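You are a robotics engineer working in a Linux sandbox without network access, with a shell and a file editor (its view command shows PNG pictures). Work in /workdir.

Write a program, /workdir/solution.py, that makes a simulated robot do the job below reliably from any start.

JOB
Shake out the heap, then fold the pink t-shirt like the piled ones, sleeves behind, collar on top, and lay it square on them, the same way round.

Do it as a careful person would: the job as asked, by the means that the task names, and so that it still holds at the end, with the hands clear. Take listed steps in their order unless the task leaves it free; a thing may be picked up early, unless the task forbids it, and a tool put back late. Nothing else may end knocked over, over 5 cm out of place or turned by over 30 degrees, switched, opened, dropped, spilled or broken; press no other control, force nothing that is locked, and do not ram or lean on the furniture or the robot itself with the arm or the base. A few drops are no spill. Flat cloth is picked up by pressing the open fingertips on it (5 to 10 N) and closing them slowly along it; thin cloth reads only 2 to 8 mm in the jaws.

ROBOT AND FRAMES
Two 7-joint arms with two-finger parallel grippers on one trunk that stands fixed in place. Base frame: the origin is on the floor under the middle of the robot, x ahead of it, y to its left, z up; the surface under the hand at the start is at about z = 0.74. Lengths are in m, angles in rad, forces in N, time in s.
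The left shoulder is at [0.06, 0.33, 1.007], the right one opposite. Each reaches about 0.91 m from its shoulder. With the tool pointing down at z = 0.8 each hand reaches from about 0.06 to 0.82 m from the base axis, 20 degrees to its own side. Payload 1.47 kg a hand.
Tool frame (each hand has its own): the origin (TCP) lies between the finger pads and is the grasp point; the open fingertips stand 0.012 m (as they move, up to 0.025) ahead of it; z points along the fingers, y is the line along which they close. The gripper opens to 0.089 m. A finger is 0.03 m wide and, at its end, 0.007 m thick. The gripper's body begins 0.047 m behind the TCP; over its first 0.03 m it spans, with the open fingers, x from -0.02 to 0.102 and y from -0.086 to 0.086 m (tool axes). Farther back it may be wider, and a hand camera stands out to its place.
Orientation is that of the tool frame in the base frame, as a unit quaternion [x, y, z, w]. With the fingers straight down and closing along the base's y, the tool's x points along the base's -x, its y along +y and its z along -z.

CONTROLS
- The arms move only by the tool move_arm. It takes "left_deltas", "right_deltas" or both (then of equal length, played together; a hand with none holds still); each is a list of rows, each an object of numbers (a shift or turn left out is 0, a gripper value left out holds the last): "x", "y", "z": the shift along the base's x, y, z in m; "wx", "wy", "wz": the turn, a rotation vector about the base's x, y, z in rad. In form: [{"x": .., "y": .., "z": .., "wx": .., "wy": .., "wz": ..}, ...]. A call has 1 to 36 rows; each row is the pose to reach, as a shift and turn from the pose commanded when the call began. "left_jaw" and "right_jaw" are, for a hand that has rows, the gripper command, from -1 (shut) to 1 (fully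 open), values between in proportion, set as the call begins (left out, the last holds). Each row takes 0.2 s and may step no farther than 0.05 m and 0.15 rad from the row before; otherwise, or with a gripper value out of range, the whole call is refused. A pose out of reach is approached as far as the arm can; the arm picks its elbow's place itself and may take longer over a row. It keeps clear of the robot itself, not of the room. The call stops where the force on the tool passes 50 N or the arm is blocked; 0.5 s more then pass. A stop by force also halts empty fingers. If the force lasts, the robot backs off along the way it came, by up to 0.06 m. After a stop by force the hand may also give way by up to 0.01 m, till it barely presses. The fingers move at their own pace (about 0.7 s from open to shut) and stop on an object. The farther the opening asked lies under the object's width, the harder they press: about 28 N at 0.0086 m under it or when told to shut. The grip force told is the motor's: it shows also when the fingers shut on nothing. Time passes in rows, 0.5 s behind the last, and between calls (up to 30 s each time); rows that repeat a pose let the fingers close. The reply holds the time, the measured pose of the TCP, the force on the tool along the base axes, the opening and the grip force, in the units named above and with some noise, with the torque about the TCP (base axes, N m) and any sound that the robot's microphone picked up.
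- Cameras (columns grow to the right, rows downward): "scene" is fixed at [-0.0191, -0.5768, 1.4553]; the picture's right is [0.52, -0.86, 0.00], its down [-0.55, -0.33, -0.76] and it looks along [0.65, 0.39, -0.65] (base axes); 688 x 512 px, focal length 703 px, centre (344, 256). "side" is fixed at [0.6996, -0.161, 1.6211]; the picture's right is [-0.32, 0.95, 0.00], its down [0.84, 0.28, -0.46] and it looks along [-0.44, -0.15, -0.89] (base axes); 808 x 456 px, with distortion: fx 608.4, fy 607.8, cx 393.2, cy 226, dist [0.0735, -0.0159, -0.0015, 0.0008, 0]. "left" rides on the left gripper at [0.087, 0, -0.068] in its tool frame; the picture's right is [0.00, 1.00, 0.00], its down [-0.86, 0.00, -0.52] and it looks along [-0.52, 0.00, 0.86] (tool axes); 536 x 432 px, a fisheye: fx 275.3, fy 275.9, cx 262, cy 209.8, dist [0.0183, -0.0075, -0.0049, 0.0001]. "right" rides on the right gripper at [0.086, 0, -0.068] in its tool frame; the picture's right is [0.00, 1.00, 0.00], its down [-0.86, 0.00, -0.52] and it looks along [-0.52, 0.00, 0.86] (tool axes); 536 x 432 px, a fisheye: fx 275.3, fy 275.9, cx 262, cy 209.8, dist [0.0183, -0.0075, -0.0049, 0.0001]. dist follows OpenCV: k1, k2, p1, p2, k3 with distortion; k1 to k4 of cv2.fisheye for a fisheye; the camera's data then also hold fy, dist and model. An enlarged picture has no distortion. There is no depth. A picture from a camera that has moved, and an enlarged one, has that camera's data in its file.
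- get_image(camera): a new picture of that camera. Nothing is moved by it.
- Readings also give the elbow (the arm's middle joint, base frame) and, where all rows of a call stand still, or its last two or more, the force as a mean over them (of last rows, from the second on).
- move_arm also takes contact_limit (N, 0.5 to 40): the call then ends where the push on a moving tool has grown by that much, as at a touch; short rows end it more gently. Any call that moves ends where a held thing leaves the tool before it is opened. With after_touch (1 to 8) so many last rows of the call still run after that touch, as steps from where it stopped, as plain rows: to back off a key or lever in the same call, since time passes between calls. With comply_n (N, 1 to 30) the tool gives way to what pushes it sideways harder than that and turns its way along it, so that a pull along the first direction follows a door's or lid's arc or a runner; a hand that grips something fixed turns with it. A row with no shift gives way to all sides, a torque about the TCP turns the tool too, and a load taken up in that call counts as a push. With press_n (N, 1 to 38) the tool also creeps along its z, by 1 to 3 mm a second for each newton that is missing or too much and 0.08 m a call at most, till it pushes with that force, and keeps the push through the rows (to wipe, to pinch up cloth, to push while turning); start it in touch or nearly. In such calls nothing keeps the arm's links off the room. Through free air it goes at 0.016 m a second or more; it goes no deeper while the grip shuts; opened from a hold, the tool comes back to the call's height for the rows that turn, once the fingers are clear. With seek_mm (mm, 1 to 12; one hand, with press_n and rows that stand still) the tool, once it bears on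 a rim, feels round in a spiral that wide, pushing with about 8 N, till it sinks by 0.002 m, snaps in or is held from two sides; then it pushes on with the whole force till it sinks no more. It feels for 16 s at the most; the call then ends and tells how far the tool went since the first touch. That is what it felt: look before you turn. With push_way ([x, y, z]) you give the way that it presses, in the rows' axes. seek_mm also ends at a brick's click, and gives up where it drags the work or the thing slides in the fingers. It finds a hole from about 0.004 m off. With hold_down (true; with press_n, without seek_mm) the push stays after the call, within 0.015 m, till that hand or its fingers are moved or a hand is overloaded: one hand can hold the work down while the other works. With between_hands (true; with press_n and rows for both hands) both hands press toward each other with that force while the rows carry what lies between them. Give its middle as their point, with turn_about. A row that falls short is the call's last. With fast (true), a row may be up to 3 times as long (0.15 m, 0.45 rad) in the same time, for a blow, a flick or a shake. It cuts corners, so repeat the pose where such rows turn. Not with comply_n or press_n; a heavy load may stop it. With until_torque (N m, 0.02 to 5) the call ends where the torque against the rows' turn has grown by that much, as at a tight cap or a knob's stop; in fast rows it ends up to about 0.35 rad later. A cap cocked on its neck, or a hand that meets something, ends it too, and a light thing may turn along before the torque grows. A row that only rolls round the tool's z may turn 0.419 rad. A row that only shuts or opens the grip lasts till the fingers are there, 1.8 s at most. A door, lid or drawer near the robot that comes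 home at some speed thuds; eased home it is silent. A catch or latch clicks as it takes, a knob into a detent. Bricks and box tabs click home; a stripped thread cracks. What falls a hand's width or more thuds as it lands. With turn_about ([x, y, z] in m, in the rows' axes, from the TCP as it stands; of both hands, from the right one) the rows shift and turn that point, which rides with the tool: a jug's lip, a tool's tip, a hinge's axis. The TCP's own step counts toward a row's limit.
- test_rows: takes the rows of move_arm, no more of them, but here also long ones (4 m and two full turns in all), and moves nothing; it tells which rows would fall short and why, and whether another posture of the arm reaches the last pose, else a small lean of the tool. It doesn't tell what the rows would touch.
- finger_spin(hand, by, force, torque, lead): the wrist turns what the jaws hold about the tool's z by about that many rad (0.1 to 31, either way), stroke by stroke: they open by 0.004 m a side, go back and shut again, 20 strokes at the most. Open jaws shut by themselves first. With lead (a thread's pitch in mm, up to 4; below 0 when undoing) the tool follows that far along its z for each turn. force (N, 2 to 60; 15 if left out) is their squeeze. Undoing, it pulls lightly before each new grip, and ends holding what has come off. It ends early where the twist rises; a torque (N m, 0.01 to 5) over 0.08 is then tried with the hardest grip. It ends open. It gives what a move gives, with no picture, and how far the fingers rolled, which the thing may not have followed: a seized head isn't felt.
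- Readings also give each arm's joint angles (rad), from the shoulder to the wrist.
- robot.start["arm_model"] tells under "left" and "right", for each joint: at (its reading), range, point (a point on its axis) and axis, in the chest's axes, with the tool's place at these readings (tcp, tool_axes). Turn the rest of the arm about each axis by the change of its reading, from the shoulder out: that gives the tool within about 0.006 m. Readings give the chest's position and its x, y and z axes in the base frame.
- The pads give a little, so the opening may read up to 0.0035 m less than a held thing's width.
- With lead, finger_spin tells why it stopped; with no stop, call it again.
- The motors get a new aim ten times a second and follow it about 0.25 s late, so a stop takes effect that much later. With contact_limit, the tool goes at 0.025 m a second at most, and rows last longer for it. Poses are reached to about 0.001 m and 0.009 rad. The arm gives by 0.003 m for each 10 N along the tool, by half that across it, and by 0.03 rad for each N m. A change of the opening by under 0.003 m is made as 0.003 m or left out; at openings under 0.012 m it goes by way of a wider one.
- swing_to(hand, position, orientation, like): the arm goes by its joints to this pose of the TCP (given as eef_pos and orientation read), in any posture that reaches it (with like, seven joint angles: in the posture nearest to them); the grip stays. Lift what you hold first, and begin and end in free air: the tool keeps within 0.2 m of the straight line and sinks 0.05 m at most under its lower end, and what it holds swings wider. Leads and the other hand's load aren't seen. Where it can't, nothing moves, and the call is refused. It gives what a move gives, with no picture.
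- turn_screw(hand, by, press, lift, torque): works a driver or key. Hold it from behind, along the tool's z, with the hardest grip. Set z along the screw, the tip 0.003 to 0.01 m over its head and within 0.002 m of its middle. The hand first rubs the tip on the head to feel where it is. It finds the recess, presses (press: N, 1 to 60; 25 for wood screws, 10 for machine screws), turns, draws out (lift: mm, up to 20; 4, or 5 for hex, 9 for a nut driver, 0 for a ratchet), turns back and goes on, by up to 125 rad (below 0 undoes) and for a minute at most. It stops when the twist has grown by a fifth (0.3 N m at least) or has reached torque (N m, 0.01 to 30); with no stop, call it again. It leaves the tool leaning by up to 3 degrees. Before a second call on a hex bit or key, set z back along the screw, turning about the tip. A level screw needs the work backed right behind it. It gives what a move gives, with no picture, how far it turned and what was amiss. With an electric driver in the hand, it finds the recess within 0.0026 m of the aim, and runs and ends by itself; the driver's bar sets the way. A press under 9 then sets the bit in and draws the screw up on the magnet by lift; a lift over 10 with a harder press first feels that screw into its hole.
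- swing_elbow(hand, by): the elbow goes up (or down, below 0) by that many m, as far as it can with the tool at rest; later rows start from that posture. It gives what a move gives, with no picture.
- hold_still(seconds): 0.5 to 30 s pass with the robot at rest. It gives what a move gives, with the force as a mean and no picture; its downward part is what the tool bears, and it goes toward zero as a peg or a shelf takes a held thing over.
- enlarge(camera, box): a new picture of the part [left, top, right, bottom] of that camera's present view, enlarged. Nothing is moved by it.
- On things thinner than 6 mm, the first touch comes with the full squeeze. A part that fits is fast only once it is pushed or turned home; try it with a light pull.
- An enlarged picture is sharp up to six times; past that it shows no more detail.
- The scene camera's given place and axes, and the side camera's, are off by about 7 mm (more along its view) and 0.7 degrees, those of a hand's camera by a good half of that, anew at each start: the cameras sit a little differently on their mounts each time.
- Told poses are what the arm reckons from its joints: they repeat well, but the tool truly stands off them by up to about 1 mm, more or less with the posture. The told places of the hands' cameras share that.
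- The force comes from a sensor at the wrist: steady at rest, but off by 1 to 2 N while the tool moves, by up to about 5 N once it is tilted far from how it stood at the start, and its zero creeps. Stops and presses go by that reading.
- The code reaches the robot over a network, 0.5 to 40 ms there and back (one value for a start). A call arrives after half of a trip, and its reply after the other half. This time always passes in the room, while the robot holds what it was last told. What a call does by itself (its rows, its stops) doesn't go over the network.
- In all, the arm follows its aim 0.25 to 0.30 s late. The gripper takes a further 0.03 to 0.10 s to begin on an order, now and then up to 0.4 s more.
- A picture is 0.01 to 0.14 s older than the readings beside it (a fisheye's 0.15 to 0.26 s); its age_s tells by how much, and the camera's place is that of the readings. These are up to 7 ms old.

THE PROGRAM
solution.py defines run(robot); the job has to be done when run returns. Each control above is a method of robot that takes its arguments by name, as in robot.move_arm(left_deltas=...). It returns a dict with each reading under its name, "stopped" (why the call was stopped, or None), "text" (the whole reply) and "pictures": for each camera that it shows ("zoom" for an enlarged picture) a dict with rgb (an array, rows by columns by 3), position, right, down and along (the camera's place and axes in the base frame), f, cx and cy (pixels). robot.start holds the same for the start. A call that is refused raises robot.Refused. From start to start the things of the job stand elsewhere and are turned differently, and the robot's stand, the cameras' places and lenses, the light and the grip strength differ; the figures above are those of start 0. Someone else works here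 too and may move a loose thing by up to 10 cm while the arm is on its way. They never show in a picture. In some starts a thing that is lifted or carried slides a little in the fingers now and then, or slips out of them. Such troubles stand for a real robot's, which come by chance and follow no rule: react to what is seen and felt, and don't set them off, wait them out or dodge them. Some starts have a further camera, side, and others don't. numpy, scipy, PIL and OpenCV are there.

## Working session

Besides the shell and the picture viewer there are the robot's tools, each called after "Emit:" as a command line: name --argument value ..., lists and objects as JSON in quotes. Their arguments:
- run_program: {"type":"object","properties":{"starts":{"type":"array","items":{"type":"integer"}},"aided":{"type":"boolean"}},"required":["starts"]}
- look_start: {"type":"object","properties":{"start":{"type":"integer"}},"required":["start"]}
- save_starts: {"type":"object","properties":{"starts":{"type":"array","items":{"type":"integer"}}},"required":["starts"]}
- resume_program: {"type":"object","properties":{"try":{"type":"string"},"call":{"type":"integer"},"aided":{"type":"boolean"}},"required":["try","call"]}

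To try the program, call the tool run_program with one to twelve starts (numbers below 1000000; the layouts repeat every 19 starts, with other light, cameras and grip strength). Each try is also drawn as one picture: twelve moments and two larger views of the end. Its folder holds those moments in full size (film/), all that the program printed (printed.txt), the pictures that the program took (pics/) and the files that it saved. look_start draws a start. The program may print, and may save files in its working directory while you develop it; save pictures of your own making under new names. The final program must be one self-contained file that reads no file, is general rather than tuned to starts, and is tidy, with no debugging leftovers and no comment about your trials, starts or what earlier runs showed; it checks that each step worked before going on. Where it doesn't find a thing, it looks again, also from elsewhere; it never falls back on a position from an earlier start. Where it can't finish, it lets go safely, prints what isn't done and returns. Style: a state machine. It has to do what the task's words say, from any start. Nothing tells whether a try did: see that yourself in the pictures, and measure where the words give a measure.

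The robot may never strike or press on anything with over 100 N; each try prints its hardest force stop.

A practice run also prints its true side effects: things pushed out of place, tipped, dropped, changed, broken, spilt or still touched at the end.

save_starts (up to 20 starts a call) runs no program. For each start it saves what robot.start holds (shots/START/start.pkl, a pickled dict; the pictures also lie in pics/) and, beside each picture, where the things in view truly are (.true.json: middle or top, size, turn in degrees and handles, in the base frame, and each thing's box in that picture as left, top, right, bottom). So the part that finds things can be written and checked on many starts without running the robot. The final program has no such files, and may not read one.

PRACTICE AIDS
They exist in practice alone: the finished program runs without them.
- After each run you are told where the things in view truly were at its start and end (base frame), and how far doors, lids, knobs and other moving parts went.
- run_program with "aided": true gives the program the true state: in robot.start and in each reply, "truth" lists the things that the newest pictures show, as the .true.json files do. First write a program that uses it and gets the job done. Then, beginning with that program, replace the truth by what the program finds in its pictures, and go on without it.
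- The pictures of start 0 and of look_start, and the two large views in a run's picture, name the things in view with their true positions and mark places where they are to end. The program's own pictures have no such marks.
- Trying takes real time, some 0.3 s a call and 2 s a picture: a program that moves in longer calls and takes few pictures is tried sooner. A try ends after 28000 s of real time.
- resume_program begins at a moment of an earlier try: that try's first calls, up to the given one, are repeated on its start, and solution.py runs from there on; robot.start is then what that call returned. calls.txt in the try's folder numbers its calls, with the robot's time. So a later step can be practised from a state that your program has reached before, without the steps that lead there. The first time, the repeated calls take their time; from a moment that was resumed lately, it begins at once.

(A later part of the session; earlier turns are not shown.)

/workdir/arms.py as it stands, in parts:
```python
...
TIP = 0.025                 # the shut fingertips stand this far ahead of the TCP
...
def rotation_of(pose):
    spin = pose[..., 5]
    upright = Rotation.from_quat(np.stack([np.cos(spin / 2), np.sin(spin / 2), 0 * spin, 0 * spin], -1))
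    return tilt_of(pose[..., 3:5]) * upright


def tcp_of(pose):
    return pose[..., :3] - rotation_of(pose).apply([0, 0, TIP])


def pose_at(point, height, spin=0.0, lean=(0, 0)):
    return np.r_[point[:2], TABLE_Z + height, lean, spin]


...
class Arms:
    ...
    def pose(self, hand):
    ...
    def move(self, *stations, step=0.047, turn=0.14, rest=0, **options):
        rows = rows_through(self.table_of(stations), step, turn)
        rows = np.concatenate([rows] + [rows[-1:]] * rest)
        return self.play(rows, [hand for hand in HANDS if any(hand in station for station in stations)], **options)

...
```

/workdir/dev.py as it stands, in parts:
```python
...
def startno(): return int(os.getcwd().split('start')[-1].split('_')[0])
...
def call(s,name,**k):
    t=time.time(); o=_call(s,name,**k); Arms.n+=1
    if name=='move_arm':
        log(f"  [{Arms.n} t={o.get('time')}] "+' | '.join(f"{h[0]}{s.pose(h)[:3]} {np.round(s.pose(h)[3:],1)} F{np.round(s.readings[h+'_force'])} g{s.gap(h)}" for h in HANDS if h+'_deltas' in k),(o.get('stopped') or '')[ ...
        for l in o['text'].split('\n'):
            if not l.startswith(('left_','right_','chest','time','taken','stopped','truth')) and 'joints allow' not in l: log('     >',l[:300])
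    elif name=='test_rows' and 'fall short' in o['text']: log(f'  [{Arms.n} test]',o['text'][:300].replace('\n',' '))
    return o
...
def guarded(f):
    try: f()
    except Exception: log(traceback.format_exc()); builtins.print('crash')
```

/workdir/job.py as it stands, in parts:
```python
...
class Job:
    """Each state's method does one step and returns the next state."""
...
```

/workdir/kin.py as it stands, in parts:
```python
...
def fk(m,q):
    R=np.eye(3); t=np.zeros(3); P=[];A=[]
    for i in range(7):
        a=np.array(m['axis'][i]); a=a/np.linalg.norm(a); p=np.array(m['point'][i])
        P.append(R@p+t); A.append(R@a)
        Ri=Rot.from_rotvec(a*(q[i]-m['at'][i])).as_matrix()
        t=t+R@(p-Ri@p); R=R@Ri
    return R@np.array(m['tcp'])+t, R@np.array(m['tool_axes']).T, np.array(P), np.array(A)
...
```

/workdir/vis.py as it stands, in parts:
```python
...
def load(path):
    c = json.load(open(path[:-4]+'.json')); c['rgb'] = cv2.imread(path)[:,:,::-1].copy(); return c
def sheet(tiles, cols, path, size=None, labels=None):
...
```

View /workdir/v/a.jpg

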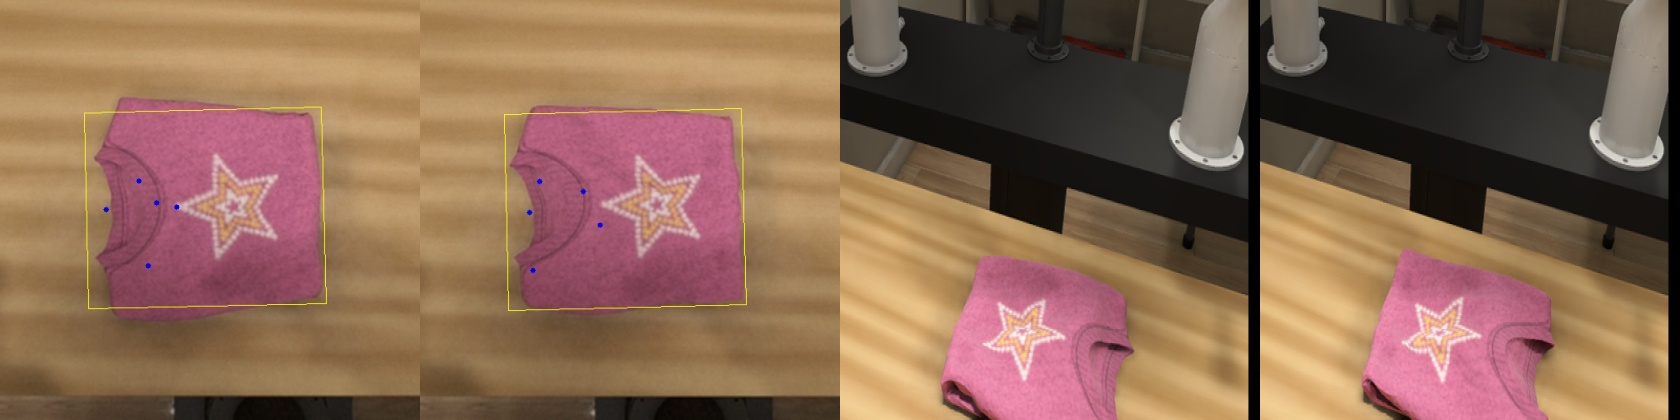

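```bash
cd /workdir
cat runs/022_start82/log.txt | cut -c1-420; grep -B3 -A6 "stopped in row.*\(N\b\|block\)" runs/022_start81/log.txt | cut -c1-330 | tail -24; python - <<'E'
import pickle,numpy as np
np.set_printoptions(precision=2,suppress=True)
for s in range(19):
    d=pickle.load(open(f'/workdir/shots/{s}/start.pkl','rb'))
    print(s,np.array(d['right_eef_pos']),np.array(d['right_orientation']),np.array(d['right_joint angles']),np.array(d['right_elbow']),np.array(d['left_elbow']))
E
cat kin.py
```

```text
== survey [0] t=0.0
  [1 t=2.6] l[0.374 0.314 1.065] [-0.   0.  -1.9] F[ 0.  0. -0.] g0.0888 | r[ 0.423 -0.197  1.071] [ 0.1 -0.   2. ] F[ 0. -0. -0.] g0.0 stopped in row 7 (right hand): the arm was blocked; the commanded pose is now the measured
     > the right forearm leant on something, up to 53 N
     > hardest press of base, trunk or arm so far: 52 N
     > stops so far: 1
!! STOP survey stopped in row 7 (right hand): the arm was blocked; the commanded pose is now the measured one
!! The pink t-shirt lies folded on the pile.
LOOK 7 [72] at [0.463 0.093] area 0.076 hems [] front (0.491,0.009,-76,0.000x0.000) 0.0 {'lies_open': 0.52, 'top_z': 0.769}
   sides [-0.1   -0.099 -0.1   -0.099 -0.098 -0.095 -0.093 -0.091  0.082  0.082  0.082  0.082  0.081  0.082  0.089  0.095]
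== fetch_pile [72] t=142.1
  [73 t=144.2] l[0.36 0.4  1.05] [-0.  0. -0.] F[0. 0. 0.] g0.0252 | r[ 0.408 -0.314  1.082] [0.3 0.  0. ] F[ 1. -0.  0.] g0.0888 stopped in row 7 (right hand): the arm was blocked (forearm on something outside); the com
     > the right forearm leant on something, up to 26 N
     > stops so far: 1
!! STOP fetch_pile stopped in row 7 (right hand): the arm was blocked (forearm on something outside); the commanded pose is now the measured one
!! The pink t-shirt lies folded on the pile.
0 [ 0.35 -0.52  1.11] [0. 1. 0. 0.] [-1.01 -0.46  0.34  2.06  0.15  1.52  2.43] [ 0.03 -0.25  1.29] [0.15 0.26 1.28]
1 [ 0.33 -0.46  1.01] [0. 1. 0. 0.] [-1.03 -0.69  0.44  2.44  0.28  1.35  2.4 ] [ 0.   -0.19  1.26] [0.18 0.27 1.27]
2 [ 0.38 -0.09  1.08] [0. 1. 0. 0.] [ 0.8  -0.28 -0.14  2.   -0.04  1.41 -2.47] [ 0.04 -0.36  1.3 ] [0.07 0.5  1.25]
3 [ 0.4  -0.46  1.08] [0. 1. 0. 0.] [-1.12 -0.48  0.57  2.09  0.26  1.47  2.52] [ 0.04 -0.23  1.29] [0.16 0.22 1.26]
4 [ 0.36 -0.15  1.1 ] [-0.  1.  0. -0.] [ 1.13 -0.5  -0.45  2.06 -0.21  1.53 -2.4 ] [ 0.04 -0.43  1.29] [0.05 0.35 1.3 ]
5 [ 0.41 -0.21  1.03] [0. 1. 0. 0.] [ 1.38 -0.6  -0.83  2.2  -0.43  1.39 -2.42] [ 0.07 -0.47  1.27] [0.04 0.41 1.29]
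6 [ 0.46 -0.07  1.04] [ 0.  1.  0. -0.] [ 0.51 -0.02  0.07  1.85  0.    1.31 -2.56] [ 0.1 -0.3  1.3] [0.12 0.47 1.26]
7 [ 0.45 -0.12  1.01] [0. 1. 0. 0.] [ 0.64 -0.12 -0.13  2.05 -0.02  1.21 -2.62] [ 0.08 -0.33  1.3 ] [0.07 0.41 1.29]
8 [ 0.41 -0.22  1.09] [-0.  1.  0.  0.] [ 1.37 -0.61 -0.76  2.05 -0.41  1.57 -2.43] [ 0.07 -0.47  1.27] [0.08 0.32 1.3 ]
9 [ 0.36 -0.15  1.08] [-0.  1.  0.  0.] [ 1.03 -0.47 -0.38  2.12 -0.17  1.46 -2.43] [ 0.03 -0.42  1.29] [0.04 0.41 1.29]
10 [ 0.44 -0.46  1.04] [ 0.  1.  0. -0.] [-1.43 -0.45  0.9   2.08  0.35  1.37  2.49] [ 0.09 -0.23  1.28] [0.11 0.28 1.3 ]
11 [ 0.41 -0.5   1.09] [-0.  1.  0.  0.] [-1.32 -0.42  0.69  1.99  0.26  1.49  2.44] [ 0.07 -0.24  1.29] [0.17 0.24 1.27]
12 [ 0.43 -0.48  1.04] [0. 1. 0. 0.] [-1.15 -0.37  0.65  2.1   0.22  1.34  2.56] [ 0.06 -0.26  1.3 ] [0.11 0.28 1.3 ]
13 [ 0.37 -0.39  1.1 ] [-0.  1.  0.  0.] [-1.03 -0.69  0.55  2.14  0.34  1.61  2.57] [ 0.01 -0.18  1.26] [0.14 0.26 1.28]
14 [ 0.44 -0.14  1.01] [0. 1. 0. 0.] [ 1.46 -0.29 -0.89  2.09 -0.24  1.25 -2.48] [ 0.1  -0.39  1.3 ] [0.03 0.37 1.3 ]
15 [ 0.39 -0.5   1.05] [0. 1. 0. 0.] [-1.19 -0.47  0.58  2.17  0.26  1.38  2.43] [ 0.05 -0.23  1.29] [0.15 0.26 1.28]
16 [ 0.43 -0.48  1.03] [-0.  1.  0.  0.] [-1.26 -0.38  0.75  2.12  0.26  1.32  2.52] [ 0.07 -0.25  1.29] [0.12 0.26 1.29]
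17 [ 0.38 -0.51  1.1 ] [0. 1. 0. 0.] [-1.17 -0.43  0.52  2.    0.21  1.52  2.44] [ 0.05 -0.24  1.29] [0.16 0.23 1.27]
18 [ 0.42 -0.19  1.05] [0. 1. 0. 0.] [ 1.44 -0.52 -0.85  2.12 -0.39  1.4  -2.42] [ 0.08 -0.45  1.28] [0.04 0.4  1.3 ]
import numpy as np, pickle
from scipy.spatial.transform import Rotation as Rot
d=pickle.load(open('/workdir/shots/0/start.pkl','rb'))
def fk(m,q):
    R=np.eye(3); t=np.zeros(3); P=[];A=[]
    for i in range(7):
        a=np.array(m['axis'][i]); a=a/np.linalg.norm(a); p=np.array(m['point'][i])
        P.append(R@p+t); A.append(R@a)
        Ri=Rot.from_rotvec(a*(q[i]-m['at'][i])).as_matrix()
        t=t+R@(p-Ri@p); R=R@Ri
    return R@np.array(m['tcp'])+t, R@np.array(m['tool_axes']).T, np.array(P), np.array(A)
if __name__=='__main__':
    for h in('left','right'):
        p,R,P,A=fk(d['arm_model'][h],np.zeros(7)); print(h,p.round(3));print(R.round(3));print(np.c_[P,A].round(3))
```

View /workdir/runs/022_start82/film.png

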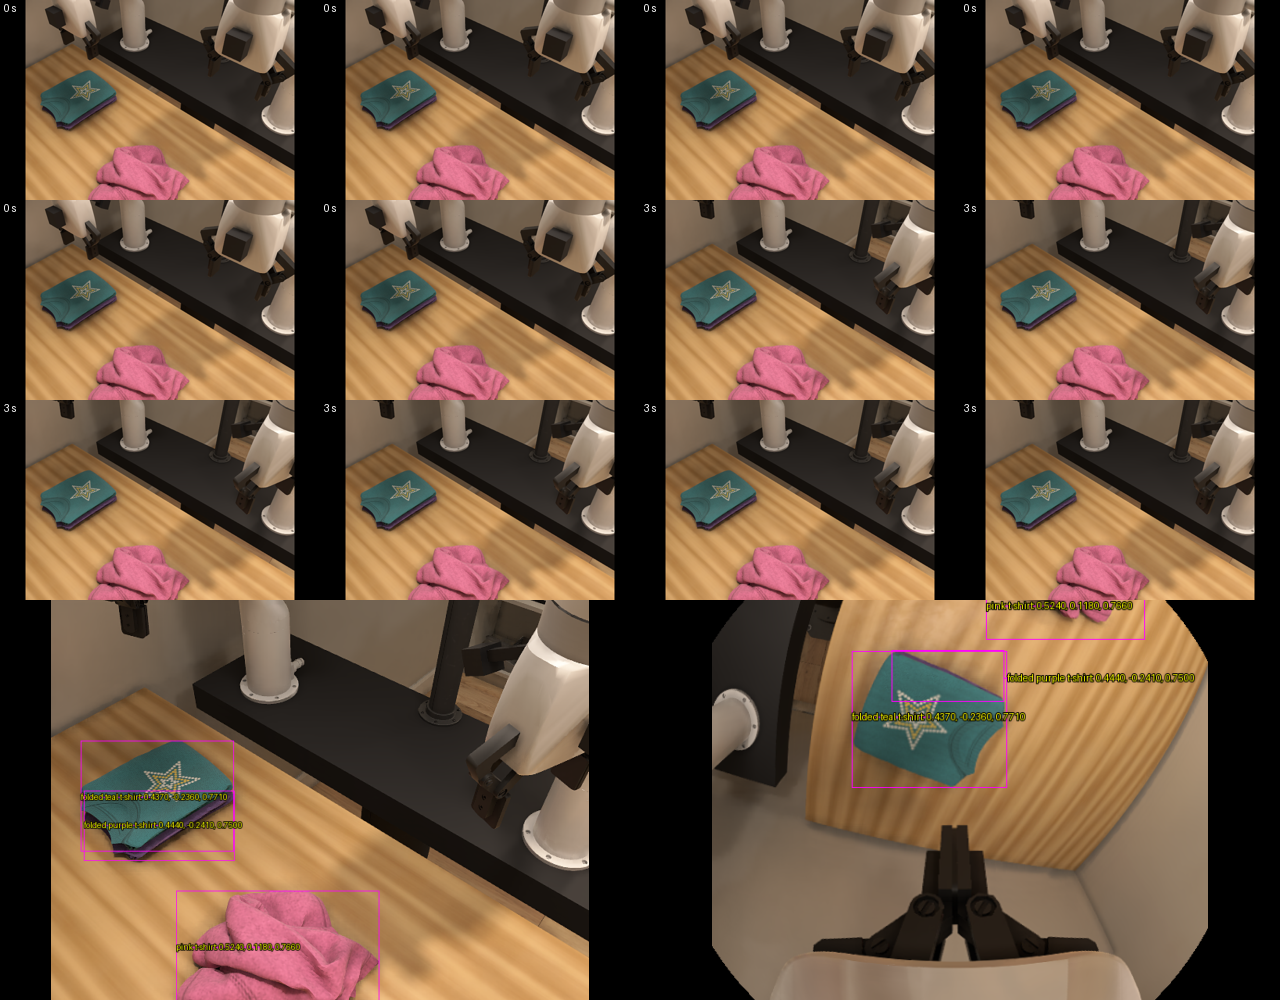

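```bash
cd /workdir && python - <<'E'
s=open('dev.py').read()
s=s.replace("""if h+'_deltas' in k),(o.get('stopped')""","""if h+'_deltas' in k),'E',np.round(s.readings['right_elbow'][1:],2),(o.get('stopped')""")
open('dev.py','w').write(s)
E
cat > solution.py <<'E'
import sys
sys.path.insert(0,'/workdir')
from dev import *
def run(robot):
    def f():
        j=Job(robot); a=j.arms
        def go(pose,n=1,**k):
            p0=a.pose('right')
            for i in range(n):
                a.move({'right':p0+(pose-p0)*(i+1)/n},**k)
                print(np.round(a.pose('right'),2),np.round(a.readings['right_elbow'],2),np.round(a.readings['right_joint angles'],2))
            print()
        a.move({'left':pose_at((0.36,0.4),0.31,a.pose('left')[5])},step=0.09,turn=0.3,fast=True)
        F=dict(step=0.09,turn=0.3,fast=True) if startno()==0 else {}
        go(pose_at((0.46,-0.07),0.28,0),1,**F)
        go(pose_at((0.46,-0.07),0.28,3.14),2,**F)
        go(pose_at((0.4,-0.3),0.46,0,(0.35,0)),5,**F)
        go(pose_at((0.41,0.09),0.44,0,(0.25,0)),1,**F)
        go(pose_at((0.41,-0.32),0.34,0,(0.25,0)),4,**F)
        go(pose_at((0.36,-0.33),0.31,0),1,**F)
        go(pose_at((0.36,-0.33),0.31,1.6),1,**F)
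        go(pose_at((0.36,-0.33),0.31,-1.6),2,**F)
    guarded(f)
E
```

```text
(no output)
```

Emit:
run_program --starts '[0,19]' --aided true

```text
start 0: the program ran to its end; ended at 31 s after 18 calls; force stops 0; side effects: none; picture: runs/030_start0/film.png
truly, at the start (base frame, m): pink t-shirt middle [0.555, -0.416, 0.766], its own corners (two of the hem, then the upper outer ends) [[0.572, -0.425, 0.741], [0.543, -0.364, 0.741], [0.525, -0.326, 0.745], [0.614, -0.496, 0.741]], the middle of its top edge [0.565, -0.302, 0.741], 23% lying open; folded teal t-shirt middle [0.441, -0.633, 0.771], turned -89.0 degrees; folded purple t-shirt middle [0.448, -0.632, 0.75], turned -90.0 degrees
truly, at the end (base frame, m): pink t-shirt middle [0.555, -0.416, 0.766], its own corners (two of the hem, then the upper outer ends) [[0.572, -0.425, 0.741], [0.543, -0.364, 0.741], [0.525, -0.326, 0.745], [0.614, -0.496, 0.741]], the middle of its top edge [0.565, -0.302, 0.741], 23% lying open; folded teal t-shirt middle [0.441, -0.633, 0.771], turned -89.0 degrees
[ 0.46 -0.07  1.02  0.01  0.    0.  ] [ 0.1 -0.3  1.3] [-0.12 -0.02  0.69  1.83  0.01  1.32  0.56]

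[ 0.46 -0.07  1.02  0.   -0.    1.57] [ 0.1 -0.3  1.3] [-0.08 -0.01  0.65  1.83  0.01  1.32 -1.  ]
[ 0.46 -0.07  1.02  0.    0.    3.14] [ 0.1 -0.3  1.3] [-0.04 -0.01  0.62  1.83  0.01  1.32 -2.57]

[ 0.45 -0.12  1.06  0.07  0.    2.51] [ 0.04 -0.29  1.3 ] [-0.21 -0.23  0.65  1.92  0.12  1.34 -2.1 ]
[ 0.44 -0.16  1.09  0.14  0.    1.89] [-0.01 -0.28  1.29] [-0.29 -0.42  0.58  1.98  0.2   1.38 -1.64]
[ 0.42 -0.21  1.13  0.21 -0.    1.26] [-0.04 -0.25  1.28] [-0.44 -0.58  0.55  2.    0.28  1.44 -1.2 ]
[ 0.41 -0.25  1.16  0.28  0.    0.63] [-0.06 -0.22  1.26] [-0.59 -0.71  0.48  2.    0.36  1.5  -0.77]
[ 0.4  -0.3   1.2   0.35 -0.    0.  ] [-0.05 -0.2   1.25] [-0.76 -0.78  0.42  1.96  0.42  1.58 -0.33]

[ 0.41  0.09  1.18  0.25  0.   -0.  ] [ 0.06 -0.14  1.23] [-1.28 -0.73  1.42  1.1   0.69  1.79  0.47]

[ 0.41 -0.01  1.15  0.25  0.    0.  ] [-0.01 -0.16  1.24] [-0.92 -0.74  1.09  1.59  0.61  1.64  0.26]
[ 0.41 -0.12  1.13  0.25  0.    0.  ] [-0.05 -0.17  1.23] [-0.77 -0.81  0.84  1.92  0.58  1.55  0.03]
[ 0.41 -0.22  1.11  0.25  0.   -0.  ] [-0.06 -0.18  1.23] [-0.74 -0.84  0.66  2.13  0.53  1.47 -0.19]
[ 0.41 -0.32  1.08  0.25  0.   -0.  ] [-0.05 -0.18  1.24] [-0.78 -0.8   0.52  2.27  0.46  1.37 -0.41]

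[ 0.36 -0.33  1.05  0.   -0.    0.  ] [-0.04 -0.19  1.25] [-0.79 -0.75  0.52  2.26  0.35  1.56 -0.39]

[ 0.36 -0.33  1.05  0.   -0.    1.6 ] [-0.06 -0.27  1.27] [-0.36 -0.64  0.25  2.27  0.15  1.49 -1.77]

[ 0.36 -0.33  1.05 -0.   -0.   -0.01] [-0.04 -0.19  1.25] [-0.8  -0.75  0.53  2.26  0.35  1.56 -0.39]
[ 0.36 -0.33  1.05 -0.   -0.   -1.6 ] [ 0.02 -0.11  1.2 ] [-1.24 -0.98  0.72  2.22  0.58  1.74  0.92]

start 19: the program ran to its end; ended at 37 s after 18 calls; force stops 0; side effects: none; picture: runs/030_start19/film.png
truly, at the start (base frame, m): pink t-shirt middle [0.555, -0.416, 0.766], its own corners (two of the hem, then the upper outer ends) [[0.572, -0.425, 0.741], [0.543, -0.364, 0.741], [0.525, -0.326, 0.745], [0.614, -0.496, 0.741]], the middle of its top edge [0.565, -0.302, 0.741], 23% lying open; folded teal t-shirt middle [0.441, -0.633, 0.771], turned -89.0 degrees; folded purple t-shirt middle [0.448, -0.632, 0.75], turned -90.0 degrees
truly, at the end (base frame, m): pink t-shirt middle [0.555, -0.416, 0.766], its own corners (two of the hem, then the upper outer ends) [[0.572, -0.425, 0.741], [0.543, -0.364, 0.741], [0.525, -0.326, 0.745], [0.614, -0.496, 0.741]], the middle of its top edge [0.565, -0.302, 0.741], 23% lying open; folded teal t-shirt middle [0.441, -0.633, 0.771], turned -89.0 degrees
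[ 0.46 -0.07  1.02  0.    0.    0.  ] [ 0.1 -0.3  1.3] [-0.49 -0.02  1.06  1.83  0.02  1.32  0.56]

[ 0.46 -0.07  1.02  0.    0.    1.57] [ 0.1 -0.3  1.3] [-0.42 -0.02  0.98  1.83  0.02  1.32 -1.  ]
[ 0.46 -0.07  1.02  0.01  0.    3.15] [ 0.1 -0.3  1.3] [-0.34 -0.03  0.91  1.84  0.02  1.31 -2.58]

[ 0.45 -0.12  1.06  0.07  0.    2.51] [ 0.04 -0.28  1.3 ] [-0.4  -0.27  0.8   1.92  0.17  1.35 -2.15]
[ 0.44 -0.16  1.09  0.14 -0.    1.89] [-0.01 -0.25  1.28] [-0.49 -0.49  0.72  1.98  0.29  1.4  -1.73]
[ 0.42 -0.21  1.13  0.22  0.    1.26] [-0.04 -0.22  1.26] [-0.64 -0.66  0.65  2.    0.4   1.48 -1.31]
[ 0.41 -0.25  1.16  0.28  0.    0.63] [-0.04 -0.19  1.25] [-0.78 -0.78  0.56  1.98  0.47  1.56 -0.87]
[ 0.4  -0.3   1.2   0.36  0.   -0.  ] [-0.03 -0.16  1.23] [-0.95 -0.85  0.48  1.95  0.54  1.64 -0.43]

[ 0.41  0.09  1.18  0.24 -0.    0.  ] [ 0.06 -0.12  1.22] [-1.33 -0.83  1.28  1.07  0.85  1.88  0.41]

[ 0.41 -0.01  1.16  0.24  0.    0.  ] [-0.01 -0.12  1.21] [-1.04 -0.89  1.02  1.57  0.78  1.75  0.14]
[ 0.41 -0.12  1.13  0.25 -0.    0.  ] [-0.04 -0.13  1.2 ] [-0.94 -0.95  0.84  1.89  0.72  1.66 -0.09]
[ 0.41 -0.22  1.1   0.25 -0.   -0.  ] [-0.04 -0.14  1.21] [-0.93 -0.96  0.71  2.12  0.65  1.57 -0.31]
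[ 0.41 -0.32  1.08  0.25  0.   -0.01] [-0.03 -0.15  1.22] [-0.98 -0.9   0.6   2.26  0.59  1.45 -0.52]

[ 0.36 -0.33  1.05  0.   -0.    0.  ] [-0.02 -0.15  1.23] [-1.   -0.84  0.63  2.24  0.46  1.62 -0.52]

[ 0.36 -0.33  1.05  0.   -0.01  1.6 ] [-0.05 -0.24  1.27] [-0.55 -0.67  0.38  2.27  0.23  1.51 -1.86]

[ 0.36 -0.33  1.05  0.   -0.   -0.  ] [-0.02 -0.16  1.24] [-0.99 -0.84  0.63  2.25  0.45  1.62 -0.52]
[ 0.36 -0.33  1.05 -0.   -0.   -1.6 ] [ 0.06 -0.08  1.17] [-1.42 -1.12  0.75  2.2   0.68  1.85  0.78]
```

```bash
cd /workdir && cat > iksim.py <<'E'
from arms import *
from kin import fk
import pickle
np.set_printoptions(precision=2,suppress=True,linewidth=200)
class Sim:
    def __init__(s,layout,hand='right',w=None):
        d=pickle.load(open(f'/workdir/shots/{layout}/start.pkl','rb')); s.m=d['arm_model'][hand]; s.q=np.array(d[hand+'_joint angles']); s.c=np.array(d['chest position']); s.w=np.ones(7) if w is None else np.array(w)
        s.p=np.r_[np.array(d[hand+'_eef_pos'])-[0,0,TIP],0,0,np.pi if s.q[6]*(1 if hand=='left' else -1)>0 else -np.pi]
    def elbow(s): return fk(s.m,s.q)[2][3]+s.c
    def go(s,pose,n=20):
        E=[]
        for k in range(1,n+1):
            p=s.p+(pose-s.p)*k/n
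            for _ in range(3):
                t,R,P,A=fk(s.m,s.q); e=np.r_[tcp_of(p)-s.c-t,(rotation_of(p)*Rotation.from_matrix(R).inv()).as_rotvec()]
                J=np.vstack([np.cross(A,t-P).T,A.T]); s.q=s.q+s.w*(J.T@np.linalg.solve((J*s.w)@J.T+1e-5*np.eye(6),e))
            E.append(s.elbow())
        s.p=np.array(pose); return np.array(E)
if __name__=='__main__':
    s=Sim(0); print(s.elbow()); 
    s.go(pose_at((0.46,-0.07),0.28,0)); print(s.q,s.elbow())
    s.q=np.array([-0.04,-0.01,0.62,1.83,0.01,1.32,-2.57]); s.p=pose_at((0.46,-0.07),0.28,3.14)
    for p in (pose_at((0.4,-0.3),0.46,0,(0.35,0)),pose_at((0.41,0.09),0.44,0,(0.25,0)),pose_at((0.41,-0.32),0.34,0,(0.25,0)),pose_at((0.36,-0.33),0.31,0),pose_at((0.36,-0.33),0.31,1.6),pose_at((0.36,-0.33),0.31,-1.6)):
        s.go(p); print(s.q,s.elbow())
    s=Sim(6); s.go(np.array([0.423,-0.197,1.071,0.12,0,2.0])); print(s.q,s.elbow(),fk(s.m,s.q)[2]+s.c,fk(s.m,s.q)[3])
E
python iksim.py
```

```text
[ 0.03 -0.25  1.29]
[-0.16 -0.01  0.73  1.83  0.01  1.32  0.57] [ 0.1 -0.3  1.3]
[-0.67 -0.76  0.39  1.96  0.38  1.55 -0.28] [-0.06 -0.21  1.25]
[-1.26 -0.65  1.52  1.11  0.58  1.75  0.52] [ 0.06 -0.15  1.24]
[-0.65 -0.76  0.44  2.28  0.38  1.33 -0.33] [-0.06 -0.21  1.25]
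[-0.67 -0.7   0.45  2.26  0.29  1.53 -0.32] [-0.05 -0.22  1.26]
[-0.25 -0.62  0.18  2.27  0.1   1.48 -1.72] [-0.06 -0.29  1.28]
[-1.1  -0.9   0.67  2.24  0.51  1.67  1.01] [-0.   -0.13  1.22]
[ 0.33 -0.41  0.04  2.1  -0.03  1.34 -1.63] [-0.01 -0.35  1.3 ] [[ 0.06 -0.33  1.01]
 [ 0.06 -0.33  1.01]
 [-0.05 -0.37  1.28]
 [-0.01 -0.35  1.3 ]
 [ 0.32 -0.22  1.33]
 [ 0.32 -0.22  1.33]
 [ 0.4  -0.2   1.24]] [[ 0.    0.    1.  ]
 [-0.32  0.95  0.  ]
 [-0.38 -0.13  0.92]
 [-0.36  0.93 -0.02]
 [ 0.93  0.35 -0.12]
 [-0.36  0.93 -0.04]
 [ 0.12 -0.   -0.99]]
```

```bash
cd /workdir && cat > t3.py <<'E'
from iksim import *
import re,sys
def seq(run):
    for l in open(f'runs/{run}/log.txt'):
        m=re.search(r' r\[(.*?)\] \[(.*?)\]',l)
        if m and l.startswith('  ['): yield l[:14],np.array([float(v) for v in (m.group(1)+' '+m.group(2)).split()])
def ext(s):
    t,R,P,A=fk(s.m,s.q); return P[3]+s.c,A[3]
if __name__=='__main__':
  for st,wall in((78,-.58),(80,-.638),(81,-.63),(82,-.533),(83,-.596),(85,-.581)):
    s=Sim(st%19); rec=[]
    for l,p in seq(f'022_start{st}'):
        p0=s.p.copy()
        for k in range(1,5):
            s.go(p0+(p-p0)*k/4,4); e,a=ext(s); rec.append((e[1]-0.12*a[1]-wall,*e,*a,*p[:3]))
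    rec=np.array(rec); print(st,rec[np.argmin(rec[:,0])],'last',rec[-1][:7])
E
python t3.py
```

```text
78 [-0.02 -0.04 -0.53  1.2  -0.78  0.59  0.21  0.3  -0.23  1.08] last [ 0.22  0.15 -0.27  1.28 -0.59  0.81  0.  ]
80 [ 0.05 -0.   -0.49  1.25 -0.41  0.8   0.43  0.47 -0.33  1.08] last [ 0.32  0.07 -0.21  1.28  0.22  0.9  -0.39]
81 [ 0.07  0.03 -0.47  1.27 -0.54  0.77  0.33  0.4  -0.3   1.2 ] last [ 0.21 -0.09 -0.3   1.26  0.04  0.99 -0.09]
82 [ 0.07 -0.   -0.35  1.3  -0.36  0.93 -0.01  0.42 -0.2   1.07] last [ 0.07 -0.   -0.35  1.3  -0.36  0.93 -0.01]
83 [-0.   -0.13 -0.5   1.17 -0.31  0.81  0.49  0.33 -0.28  0.88] last [ 0.1  -0.03 -0.39  1.29 -0.44  0.9   0.05]
85 [ 0.04  0.04 -0.44  1.28 -0.41  0.86  0.31  0.51 -0.26  1.08] last [ 0.15  0.03 -0.31  1.3  -0.12  0.99 -0.08]
```

```bash
cd /workdir && python -c "
import cv2,glob
from vis import sheet
F=[f for s in (5,6,2,14) for f in sorted(glob.glob(f'shots/{s}/pics/*_s*.png'))]
sheet([cv2.imread(f)[:,:,::-1] for f in F],4,'v/a.jpg',(480,340),[f[6:8]+f[-10:] for f in F])
"; grep -n "r\[" runs/022_start81/log.txt | tail -12 | cut -c1-160
```

```text
60:  [59 t=118.7] l[0.318 0.252 0.841] [ 0.2  0.1 -1.3] F[ 0.  0. -0.] g0.0244 | r[ 0.409 -0.121  0.84 ] [0.4 0.1 1.8] F[ 1. -1. -0.] g0.0256 
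61:  [60 t=121.1] l[0.359 0.4   1.049] [0. 0. 0.] F[0. 0. 0.] g0.0244 | r[0.423 0.089 1.18 ] [0.2 0.  0. ] F[ 1. -0. -0.] g0.0888 
65:  [62 t=123.6] l[0.476 0.293 0.833] [-0.   0.  -1.3] F[ 0. -0. -0.] g0.0344 | r[ 0.58  -0.065  0.835] [0.  0.  1.9] F[1. 0. 0.] g0.0348 
66:  [64 t=124.8] l[0.475 0.295 0.754] [-0.  -0.  -1.3] F[ 0. -0.  0.] g0.0344 | r[ 0.58  -0.07   0.751] [-0.  -0.   1.9] F[ 0. -0.  0.] g0.0348 
67:  [65 t=126.3] l[0.476 0.295 0.742] [ 0.   0.  -1.3] F[-2.  0.  8.] g0.0348 | r[ 0.581 -0.069  0.742] [0.  0.  1.9] F[-2. -1.  8.] g0.0352 
68:  [66 t=131.9] l[0.477 0.295 0.743] [ 0.  -0.  -1.3] F[-1.  0.  8.] g0.0036 | r[ 0.581 -0.068  0.742] [0.  0.  1.8] F[0. 0. 7.] g0.0044 
69:  [67 t=134.0] l[0.359 0.262 0.901] [-0.   0.  -1.3] F[ 0. -0.  0.] g0.0032 | r[ 0.463 -0.102  0.899] [-0.  -0.   1.9] F[ 0.  0. -0.] g0.004 
70:  [68 t=136.6] l[0.491 0.299 0.752] [-0.4 -0.1 -1.3] F[ 0. -0.  0.] g0.0032 | r[ 0.595 -0.062  0.752] [-0.3 -0.1  1.9] F[-0.  1.  0.] g0.004 
71:  [69 t=137.8] l[0.49  0.299 0.752] [-0.4 -0.1 -1.3] F[ 0. -0. -0.] g0.0252 | r[ 0.595 -0.062  0.752] [-0.3 -0.1  1.9] F[-0.  1. -0.] g0.0252 
72:  [70 t=139.5] l[0.509 0.304 0.841] [-0.4 -0.1 -1.3] F[ 0.  0. -0.] g0.0252 | r[ 0.613 -0.057  0.84 ] [-0.2 -0.1  1.8] F[0. 1. 0.] g0.0252 
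73:  [71 t=142.1] l[0.36 0.4  1.05] [-0.  0.  0.] F[0. 0. 0.] g0.0252 | r[0.439 0.097 1.179] [0.3 0.  0. ] F[ 1. -0.  0.] g0.0888 
77:  [73 t=144.2] l[0.36 0.4  1.05] [-0.  0. -0.] F[0. 0. 0.] g0.0252 | r[ 0.408 -0.314  1.082] [0.3 0.  0. ] F[ 1. -0.  0.] g0.0888 stopped in row 7 (right han
```

View /workdir/v/a.jpg

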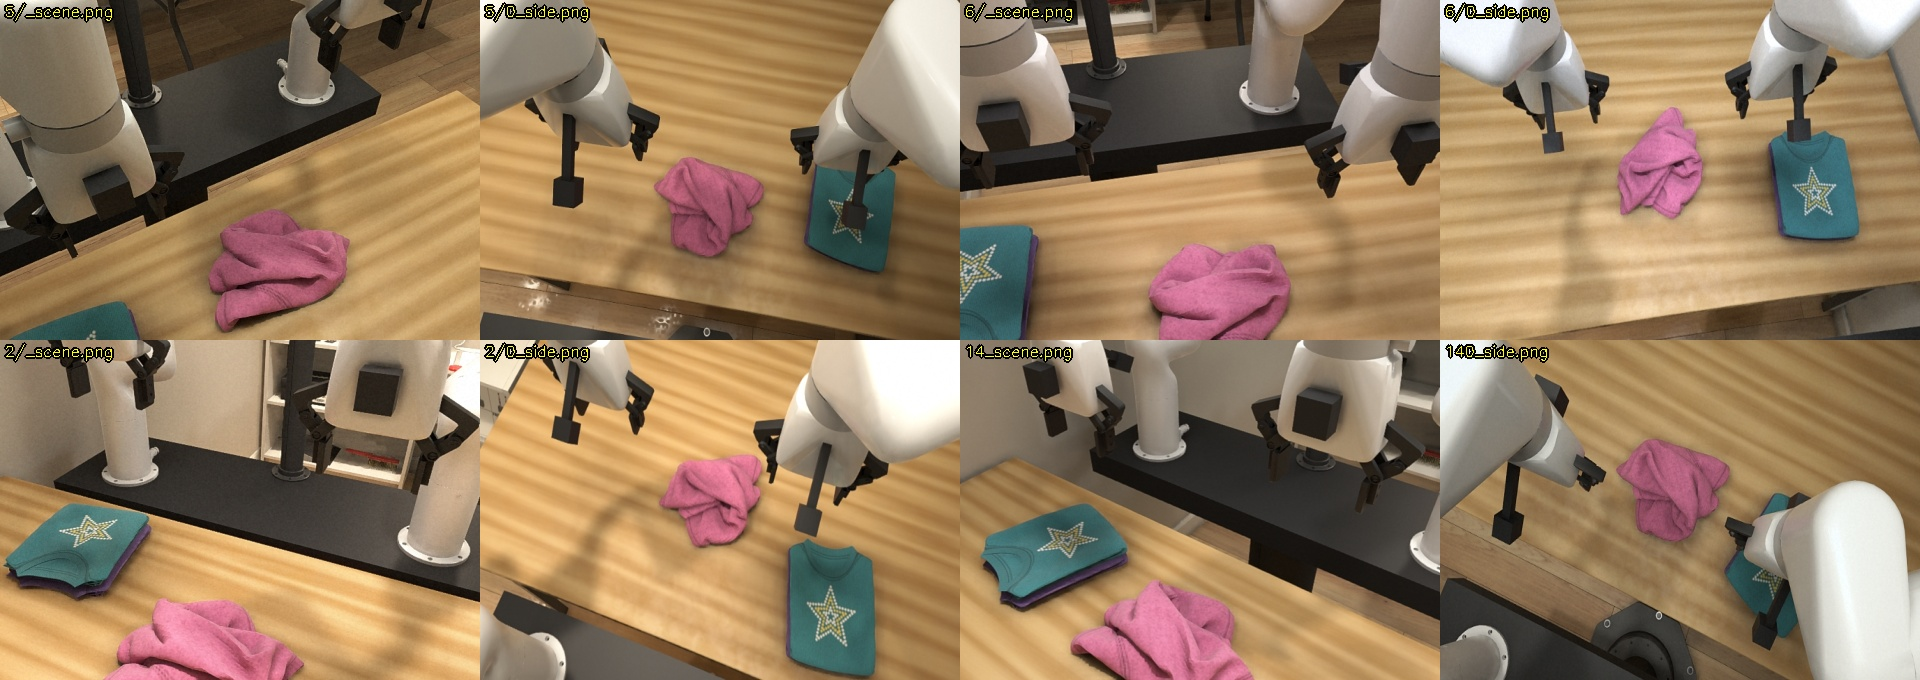

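```bash
cd /workdir && cat > solution.py <<'E'
import sys
sys.path.insert(0,'/workdir')
from dev import *
def run(robot):
    def f():
        j=Job(robot); a=j.arms
        def show(): print(np.round(a.pose('right'),2),np.round(a.readings['right_elbow'],3),np.round(a.readings['right_joint angles'],2))
        def go(pose,n=1,**k):
            p0=a.pose('right')
            for i in range(n):
                try: a.move({'right':p0+(pose-p0)*(i+1)/n},**k)
                finally: show()
        show()
        try: go(pose_at((0.4,-0.3),0.46,0,(0.35,0)),10,step=0.01,turn=0.1)
        except Trouble as e: print(e); a.call('get_image',camera='scene')
        from kin import fk
        t,R,P,A=fk(robot.start['arm_model']['right'],np.array(a.readings['right_joint angles'])); print(P[3]+robot.start['chest position'],A[3])
    guarded(f)
E
```

```text
(no output)
```

Emit:
run_program --starts '[82]' --aided true

```text
start 82: the program ran to its end; ended at 7 s after 5 calls; force stops 0; side effects: none; picture: runs/031_start82/film.png
truly, at the start (base frame, m): pink t-shirt middle [0.524, 0.118, 0.766], its own corners (two of the hem, then the upper outer ends) [[0.543, 0.12, 0.741], [0.488, 0.158, 0.741], [0.454, 0.182, 0.745], [0.615, 0.079, 0.741]], the middle of its top edge [0.476, 0.223, 0.741], 24% lying open; folded teal t-shirt middle [0.437, -0.236, 0.771], turned -96.0 degrees; folded purple t-shirt middle [0.444, -0.241, 0.75], turned -97.0 degrees
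truly, at the end (base frame, m): pink t-shirt middle [0.524, 0.118, 0.766], its own corners (two of the hem, then the upper outer ends) [[0.543, 0.12, 0.741], [0.488, 0.158, 0.741], [0.454, 0.182, 0.745], [0.615, 0.079, 0.741]], the middle of its top edge [0.476, 0.223, 0.741], 24% lying open; folded teal t-shirt middle [0.437, -0.236, 0.771], turned -96.0 degrees; folded purple t-shirt middle [0.444, -0.241, 0.75], turned -97.0 degrees
[ 0.44 -0.14  0.99 -0.    0.    3.14] [ 0.094 -0.389  1.297] [ 1.45 -0.3  -0.89  2.08 -0.24  1.26 -2.48]
[ 0.44 -0.16  1.01  0.03  0.    2.82] [ 0.08  -0.407  1.294] [ 1.35 -0.37 -0.78  2.09 -0.28  1.3  -2.15]
[ 0.43 -0.17  1.04  0.06  0.    2.51] [ 0.065 -0.419  1.291] [ 1.25 -0.42 -0.68  2.09 -0.3   1.34 -1.85]
[ 0.43 -0.19  1.06  0.1  -0.    2.2 ] [ 0.048 -0.427  1.288] [ 1.15 -0.47 -0.59  2.1  -0.32  1.37 -1.55]
[ 0.43 -0.2   1.07  0.13 -0.    1.94] [ 0.028 -0.42   1.289] [ 0.98 -0.48 -0.46  2.1  -0.29  1.37 -1.34]
stopped in row 4 (right hand): the arm was blocked (forearm on something outside); the commanded pose is now the measured one
[ 0.028 -0.42   1.289] [-0.525  0.826  0.205]
```

```bash
cd /workdir
python - <<'E'
import pickle,numpy as np
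d=pickle.load(open('/workdir/shots/0/start.pkl','rb'))
print(d['arm_model']['right']); print(d['arm_model']['left']['range']); print([k for k in d])
E
cat t2.py; grep -h "test\]" runs/022_start78/log.txt | cut -c1-420; tail -22 runs/022_start79/log.txt | cut -c1-170
```

```text
{'at': [-1.01439, -0.46461, 0.33877, 2.05844, 0.14975, 1.52385, 2.42566], 'range': [[-3.05433, 3.05433], [-2.02458, 2.05949], [-3.05433, 3.05433], [-0.05236, 3.15905], [-3.05433, 3.05433], [-1.65806, 3.10669], [-3.05433, 3.05433]], 'point': [[0.06, -0.33, 0.0], [0.06, -0.33, 0.0], [-0.0093, -0.2185, 0.2619], [0.0289, -0.2469, 0.2841], [0.2972, -0.4651, 0.3451], [0.2972, -0.4651, 0.3451], [0.3546, -0.515, 0.2482]], 'axis': [[0.0, 0.0, 1.0], [0.8491, 0.5282, 0.0], [-0.2366, 0.3804, 0.894], [0.6439, 0.7504, -0.1489], [0.7536, -0.6557, -0.0456], [0.6564, 0.7544, 0.0001], [0.0011, -0.0008, -1.0]], 'slides': [False, False, False, False, False, False, False], 'tcp': [0.3548, -0.5152, 0.0984], 'tool_axes': [[-1.0, 0.0, -0.0011], [0.0, 1.0, -0.0008], [0.0011, -0.0008, -1.0]]}
[[-3.05433, 3.05433], [-2.02458, 2.05949], [-3.05433, 3.05433], [-0.05236, 3.15905], [-3.05433, 3.05433], [-1.65806, 3.10669], [-3.05433, 3.05433]]
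['stopped', 'text', 'time', 'left_eef_pos', 'left_orientation', 'left_force', 'left_wrist_torque', 'left_finger_gap', 'left_gripper_force', 'left_joint angles', 'left_elbow', 'right_eef_pos', 'right_orientation', 'right_force', 'right_wrist_torque', 'right_finger_gap', 'right_gripper_force', 'right_joint angles', 'right_elbow', 'chest position', 'chest axes', 'pictures', 'arm_model']
from job import *
import time,sys
np.set_printoptions(suppress=True,precision=3)
L={0:(0.441,-0.633,1,.238,-.989),1:(0.402,-0.798,-31,.18,-1.082),2:(0.349,-0.228,9,.18,-.578),3:(0.343,-0.56,10,.19,-.887),4:(0.609,-0.306,1,.334,-.638),5:(0.457,-0.325,-9,.24,-.638),6:(0.437,-0.236,-6,.2,-.5),7:(0.46,-0.198,-4,.289,-.593),8:(0.682,-0.345,10,.388,-.689),9:(0.559,-0.263,13,.277,-.584),10:(0.447,-0.705,1,.286,-1.03),11:(0.559,-0.751,23,.289,-1.025),12:(0.483,-0.70,30,.25,-1.0),15:(0.548,-0.711,21,.29,-1.0),16:(0.5,-.741,-8,.28,-1.03),18:(0.612,-0.348,-21,.33,-.64)}
def mk(k):
    x,y,a,near,right=L[k]; j=Job.__new__(Job); j.room=r=Room(); r.near,r.right,r.left=near,right,right+1.265; r.pile=Box((x,y),unit(math.radians(a)),0.224,0.187); r.pile_height=0.042; return j
def B(b): return f'({b.middle[0]:.2f},{b.middle[1]:.2f},{math.degrees(heading(b.way)):.0f})'
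if __name__=='__main__':
  for k in L:
    j=mk(k); r=j.room; home=r.pile; t=time.time(); o=f'{k} {B(home)} '
    try:
        tr,dock=j.dock_plan(); o+=f'dock {B(dock)} {loading_strain(dock):.2f} lean {0 if tr is None else norm(tr[0][3:5]):.1f} t{time.time()-t:.1f}'
        end=np.array([max(0.66,r.near+0.41),j.middle_y(0.27)])
        pts=np.array([end+[-0.31,0.135],end+[-0.31,-0.135]]); P=j.lay_plans(pts,unit(np.pi),True)
        w=P[0][1][-2]; m=(w['left'][:2]+w['right'][:2])/2; w=P[0][1][-5]; u=normed((w['left'][:2]+w['right'][:2])/2-m); box=Box(m+0.2*u,u,.44,.19)
        o+=f' place {B(box)} {[round(float(c),2) for c,_ in P]} t{time.time()-t:.1f}'
        r.pile=dock; S=r.plans(stack_tracks(np.array([box.at(0,0.082),box.at(0,-0.082)]),u,dock,0.042)); o+=f' stack {[round(float(c),2) for c,_ in S][:1]}'
        S=r.plans(sleeve_tracks(np.array([[max(.42,r.near+.2),end[1]+.2],[max(.42,r.near+.2),end[1]-.2]]),0,end)); o+=f' sleeve {[round(float(c),2) for c,_ in S][:1]}'
        if tr is not None:
            tr,e=j.push_plan(lambda box: norm(box.middle - home.middle) + 0.03 * norm(box.way - home.way), LOADED_LEANS); o+=f' back {B(e)}'
    except (Trouble,IndexError) as e: o+=f' !! {e}'
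    print(o,flush=True)
  [92 test] left hand would fall short: row 9, 10, 11 (row 9: the arm would meet the other arm; short by 0.019 m and 0.035 rad; no clear posture reaches the last pose from here; it does with the tool turned by [-0.192, 0.157, -0.087] rad about the base axes)
  [94 test] right hand would fall short: row 11 (row 11: the arm would meet the robot's body; short by 0.048 m and 0.157 rad; another posture of the arm reaches the last pose)
  [106 t=194.8] l[0.449 0.071 0.742] [ 0.  -0.2 -1.6] F[-2.  2. 11.] g0.04 | r[ 0.451 -0.083  0.744] [ 0.   0.3 -1.6] F[-2. -2. 10.] g0.0409 
  [107 t=200.4] l[0.449 0.07  0.743] [ 0.  -0.2 -1.6] F[0. 0. 8.] g0.0052 | r[ 0.451 -0.082  0.745] [ 0.   0.3 -1.6] F[-1. -0.  9.] g0.0068 
  [108 t=202.8] l[0.445 0.077 1.02 ] [-0.  -0.1 -1.6] F[ 0. -1. -0.] g0.0049 | r[ 0.448 -0.086  1.019] [-0.   0.3 -1.6] F[ 0.  0. -0.] g0.0065 
  [109 t=206.9] l[ 0.443 -0.354  1.026] [ 0.2 -0.4 -1.4] F[ 0. -0. -0.] g0.0049 | r[ 0.472 -0.511  1.027] [-0.   0.  -1.4] F[0. 0. 0.] g0.0065 
  [110 t=211.1] l[ 0.201 -0.397  0.799] [-0.1 -0.4 -1.4] F[-0.  0.  0.] g0.0049 | r[ 0.23  -0.555  0.799] [ 0.4  0.1 -1.4] F[0. 0. 0.] g0.0065 
  [111 t=212.1] l[ 0.201 -0.397  0.799] [-0.1 -0.4 -1.4] F[-0. -0.  0.] g0.0248 | r[ 0.23  -0.555  0.799] [ 0.4  0.1 -1.4] F[0. 0. 0.] g0.0252 
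  [112 t=214.8] l[ 0.181 -0.401  0.881] [-0.4 -0.4 -1.4] F[ 0. -0. -0.] g0.0248 | r[ 0.211 -0.559  0.881] [ 0.3  0.1 -1.4] F[0. 0. 0.] g0.0252 
== check [112] t=214.8
  [113 t=217.8] l[0.361 0.4   1.05 ] [ 0.  0. -0.] F[ 0. -0.  0.] g0.0248 | r[ 0.272 -0.456  1.08 ] [0.3 0.  0. ] F[0. 0. 0.] g0.0887 
LOOK 14 [114] at [ 0.306 -0.464] area 0.045 hems [] front None None {'lies_open': 0.29, 'top_z': 0.819}
   misfit [-0.015  0.02   0.015  0.031] (0.307,-0.471,-77,0.233x0.226)
== return_pile [114] t=217.8
  [115 t=219.7] l[0.36  0.4   1.051] [0. 0. 0.] F[ 0. -0. -0.] g0.0248 | r[ 0.469 -0.432  0.86 ] [-0.3 -0.1  0.2] F[ 0. -0.  0.] g0.0887 
  [117 t=220.9] r[ 0.469 -0.43   0.799] [-0.3 -0.1  0.2] F[-0. -0.  0.] g0.0887 
  [118 t=224.6] r[ 0.468 -0.43   0.733] [-0.3 -0.1  0.2] F[-0.  0.  1.] g0.0887 stopped in row 8 (right hand): the force on the tool changed by as much as was asked; the 
  [119 t=226.1] r[ 0.452 -0.433  0.738] [-0.3 -0.1  0.2] F[ 0. -0.  0.] g0.0887 
  [120 t=227.3] r[ 0.452 -0.434  0.869] [-0.3 -0.1  0.2] F[-1.  0.  0.] g0.0887 
== check [120] t=227.3
  [121 t=229.1] l[0.36 0.4  1.05] [-0.  0. -0.] F[ 0. -0.  0.] g0.0248 | r[ 0.27  -0.459  1.08 ] [0.2 0.  0. ] F[0. 0. 0.] g0.0887 
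LOOK 15 [122] at [ 0.301 -0.467] area 0.045 hems [] front None None {'lies_open': 0.3, 'top_z': 0.819}
   misfit [-0.008  0.015  0.014  0.031] (0.303,-0.473,-76,0.232x0.227)
!! The pink t-shirt lies folded on the pile.
```

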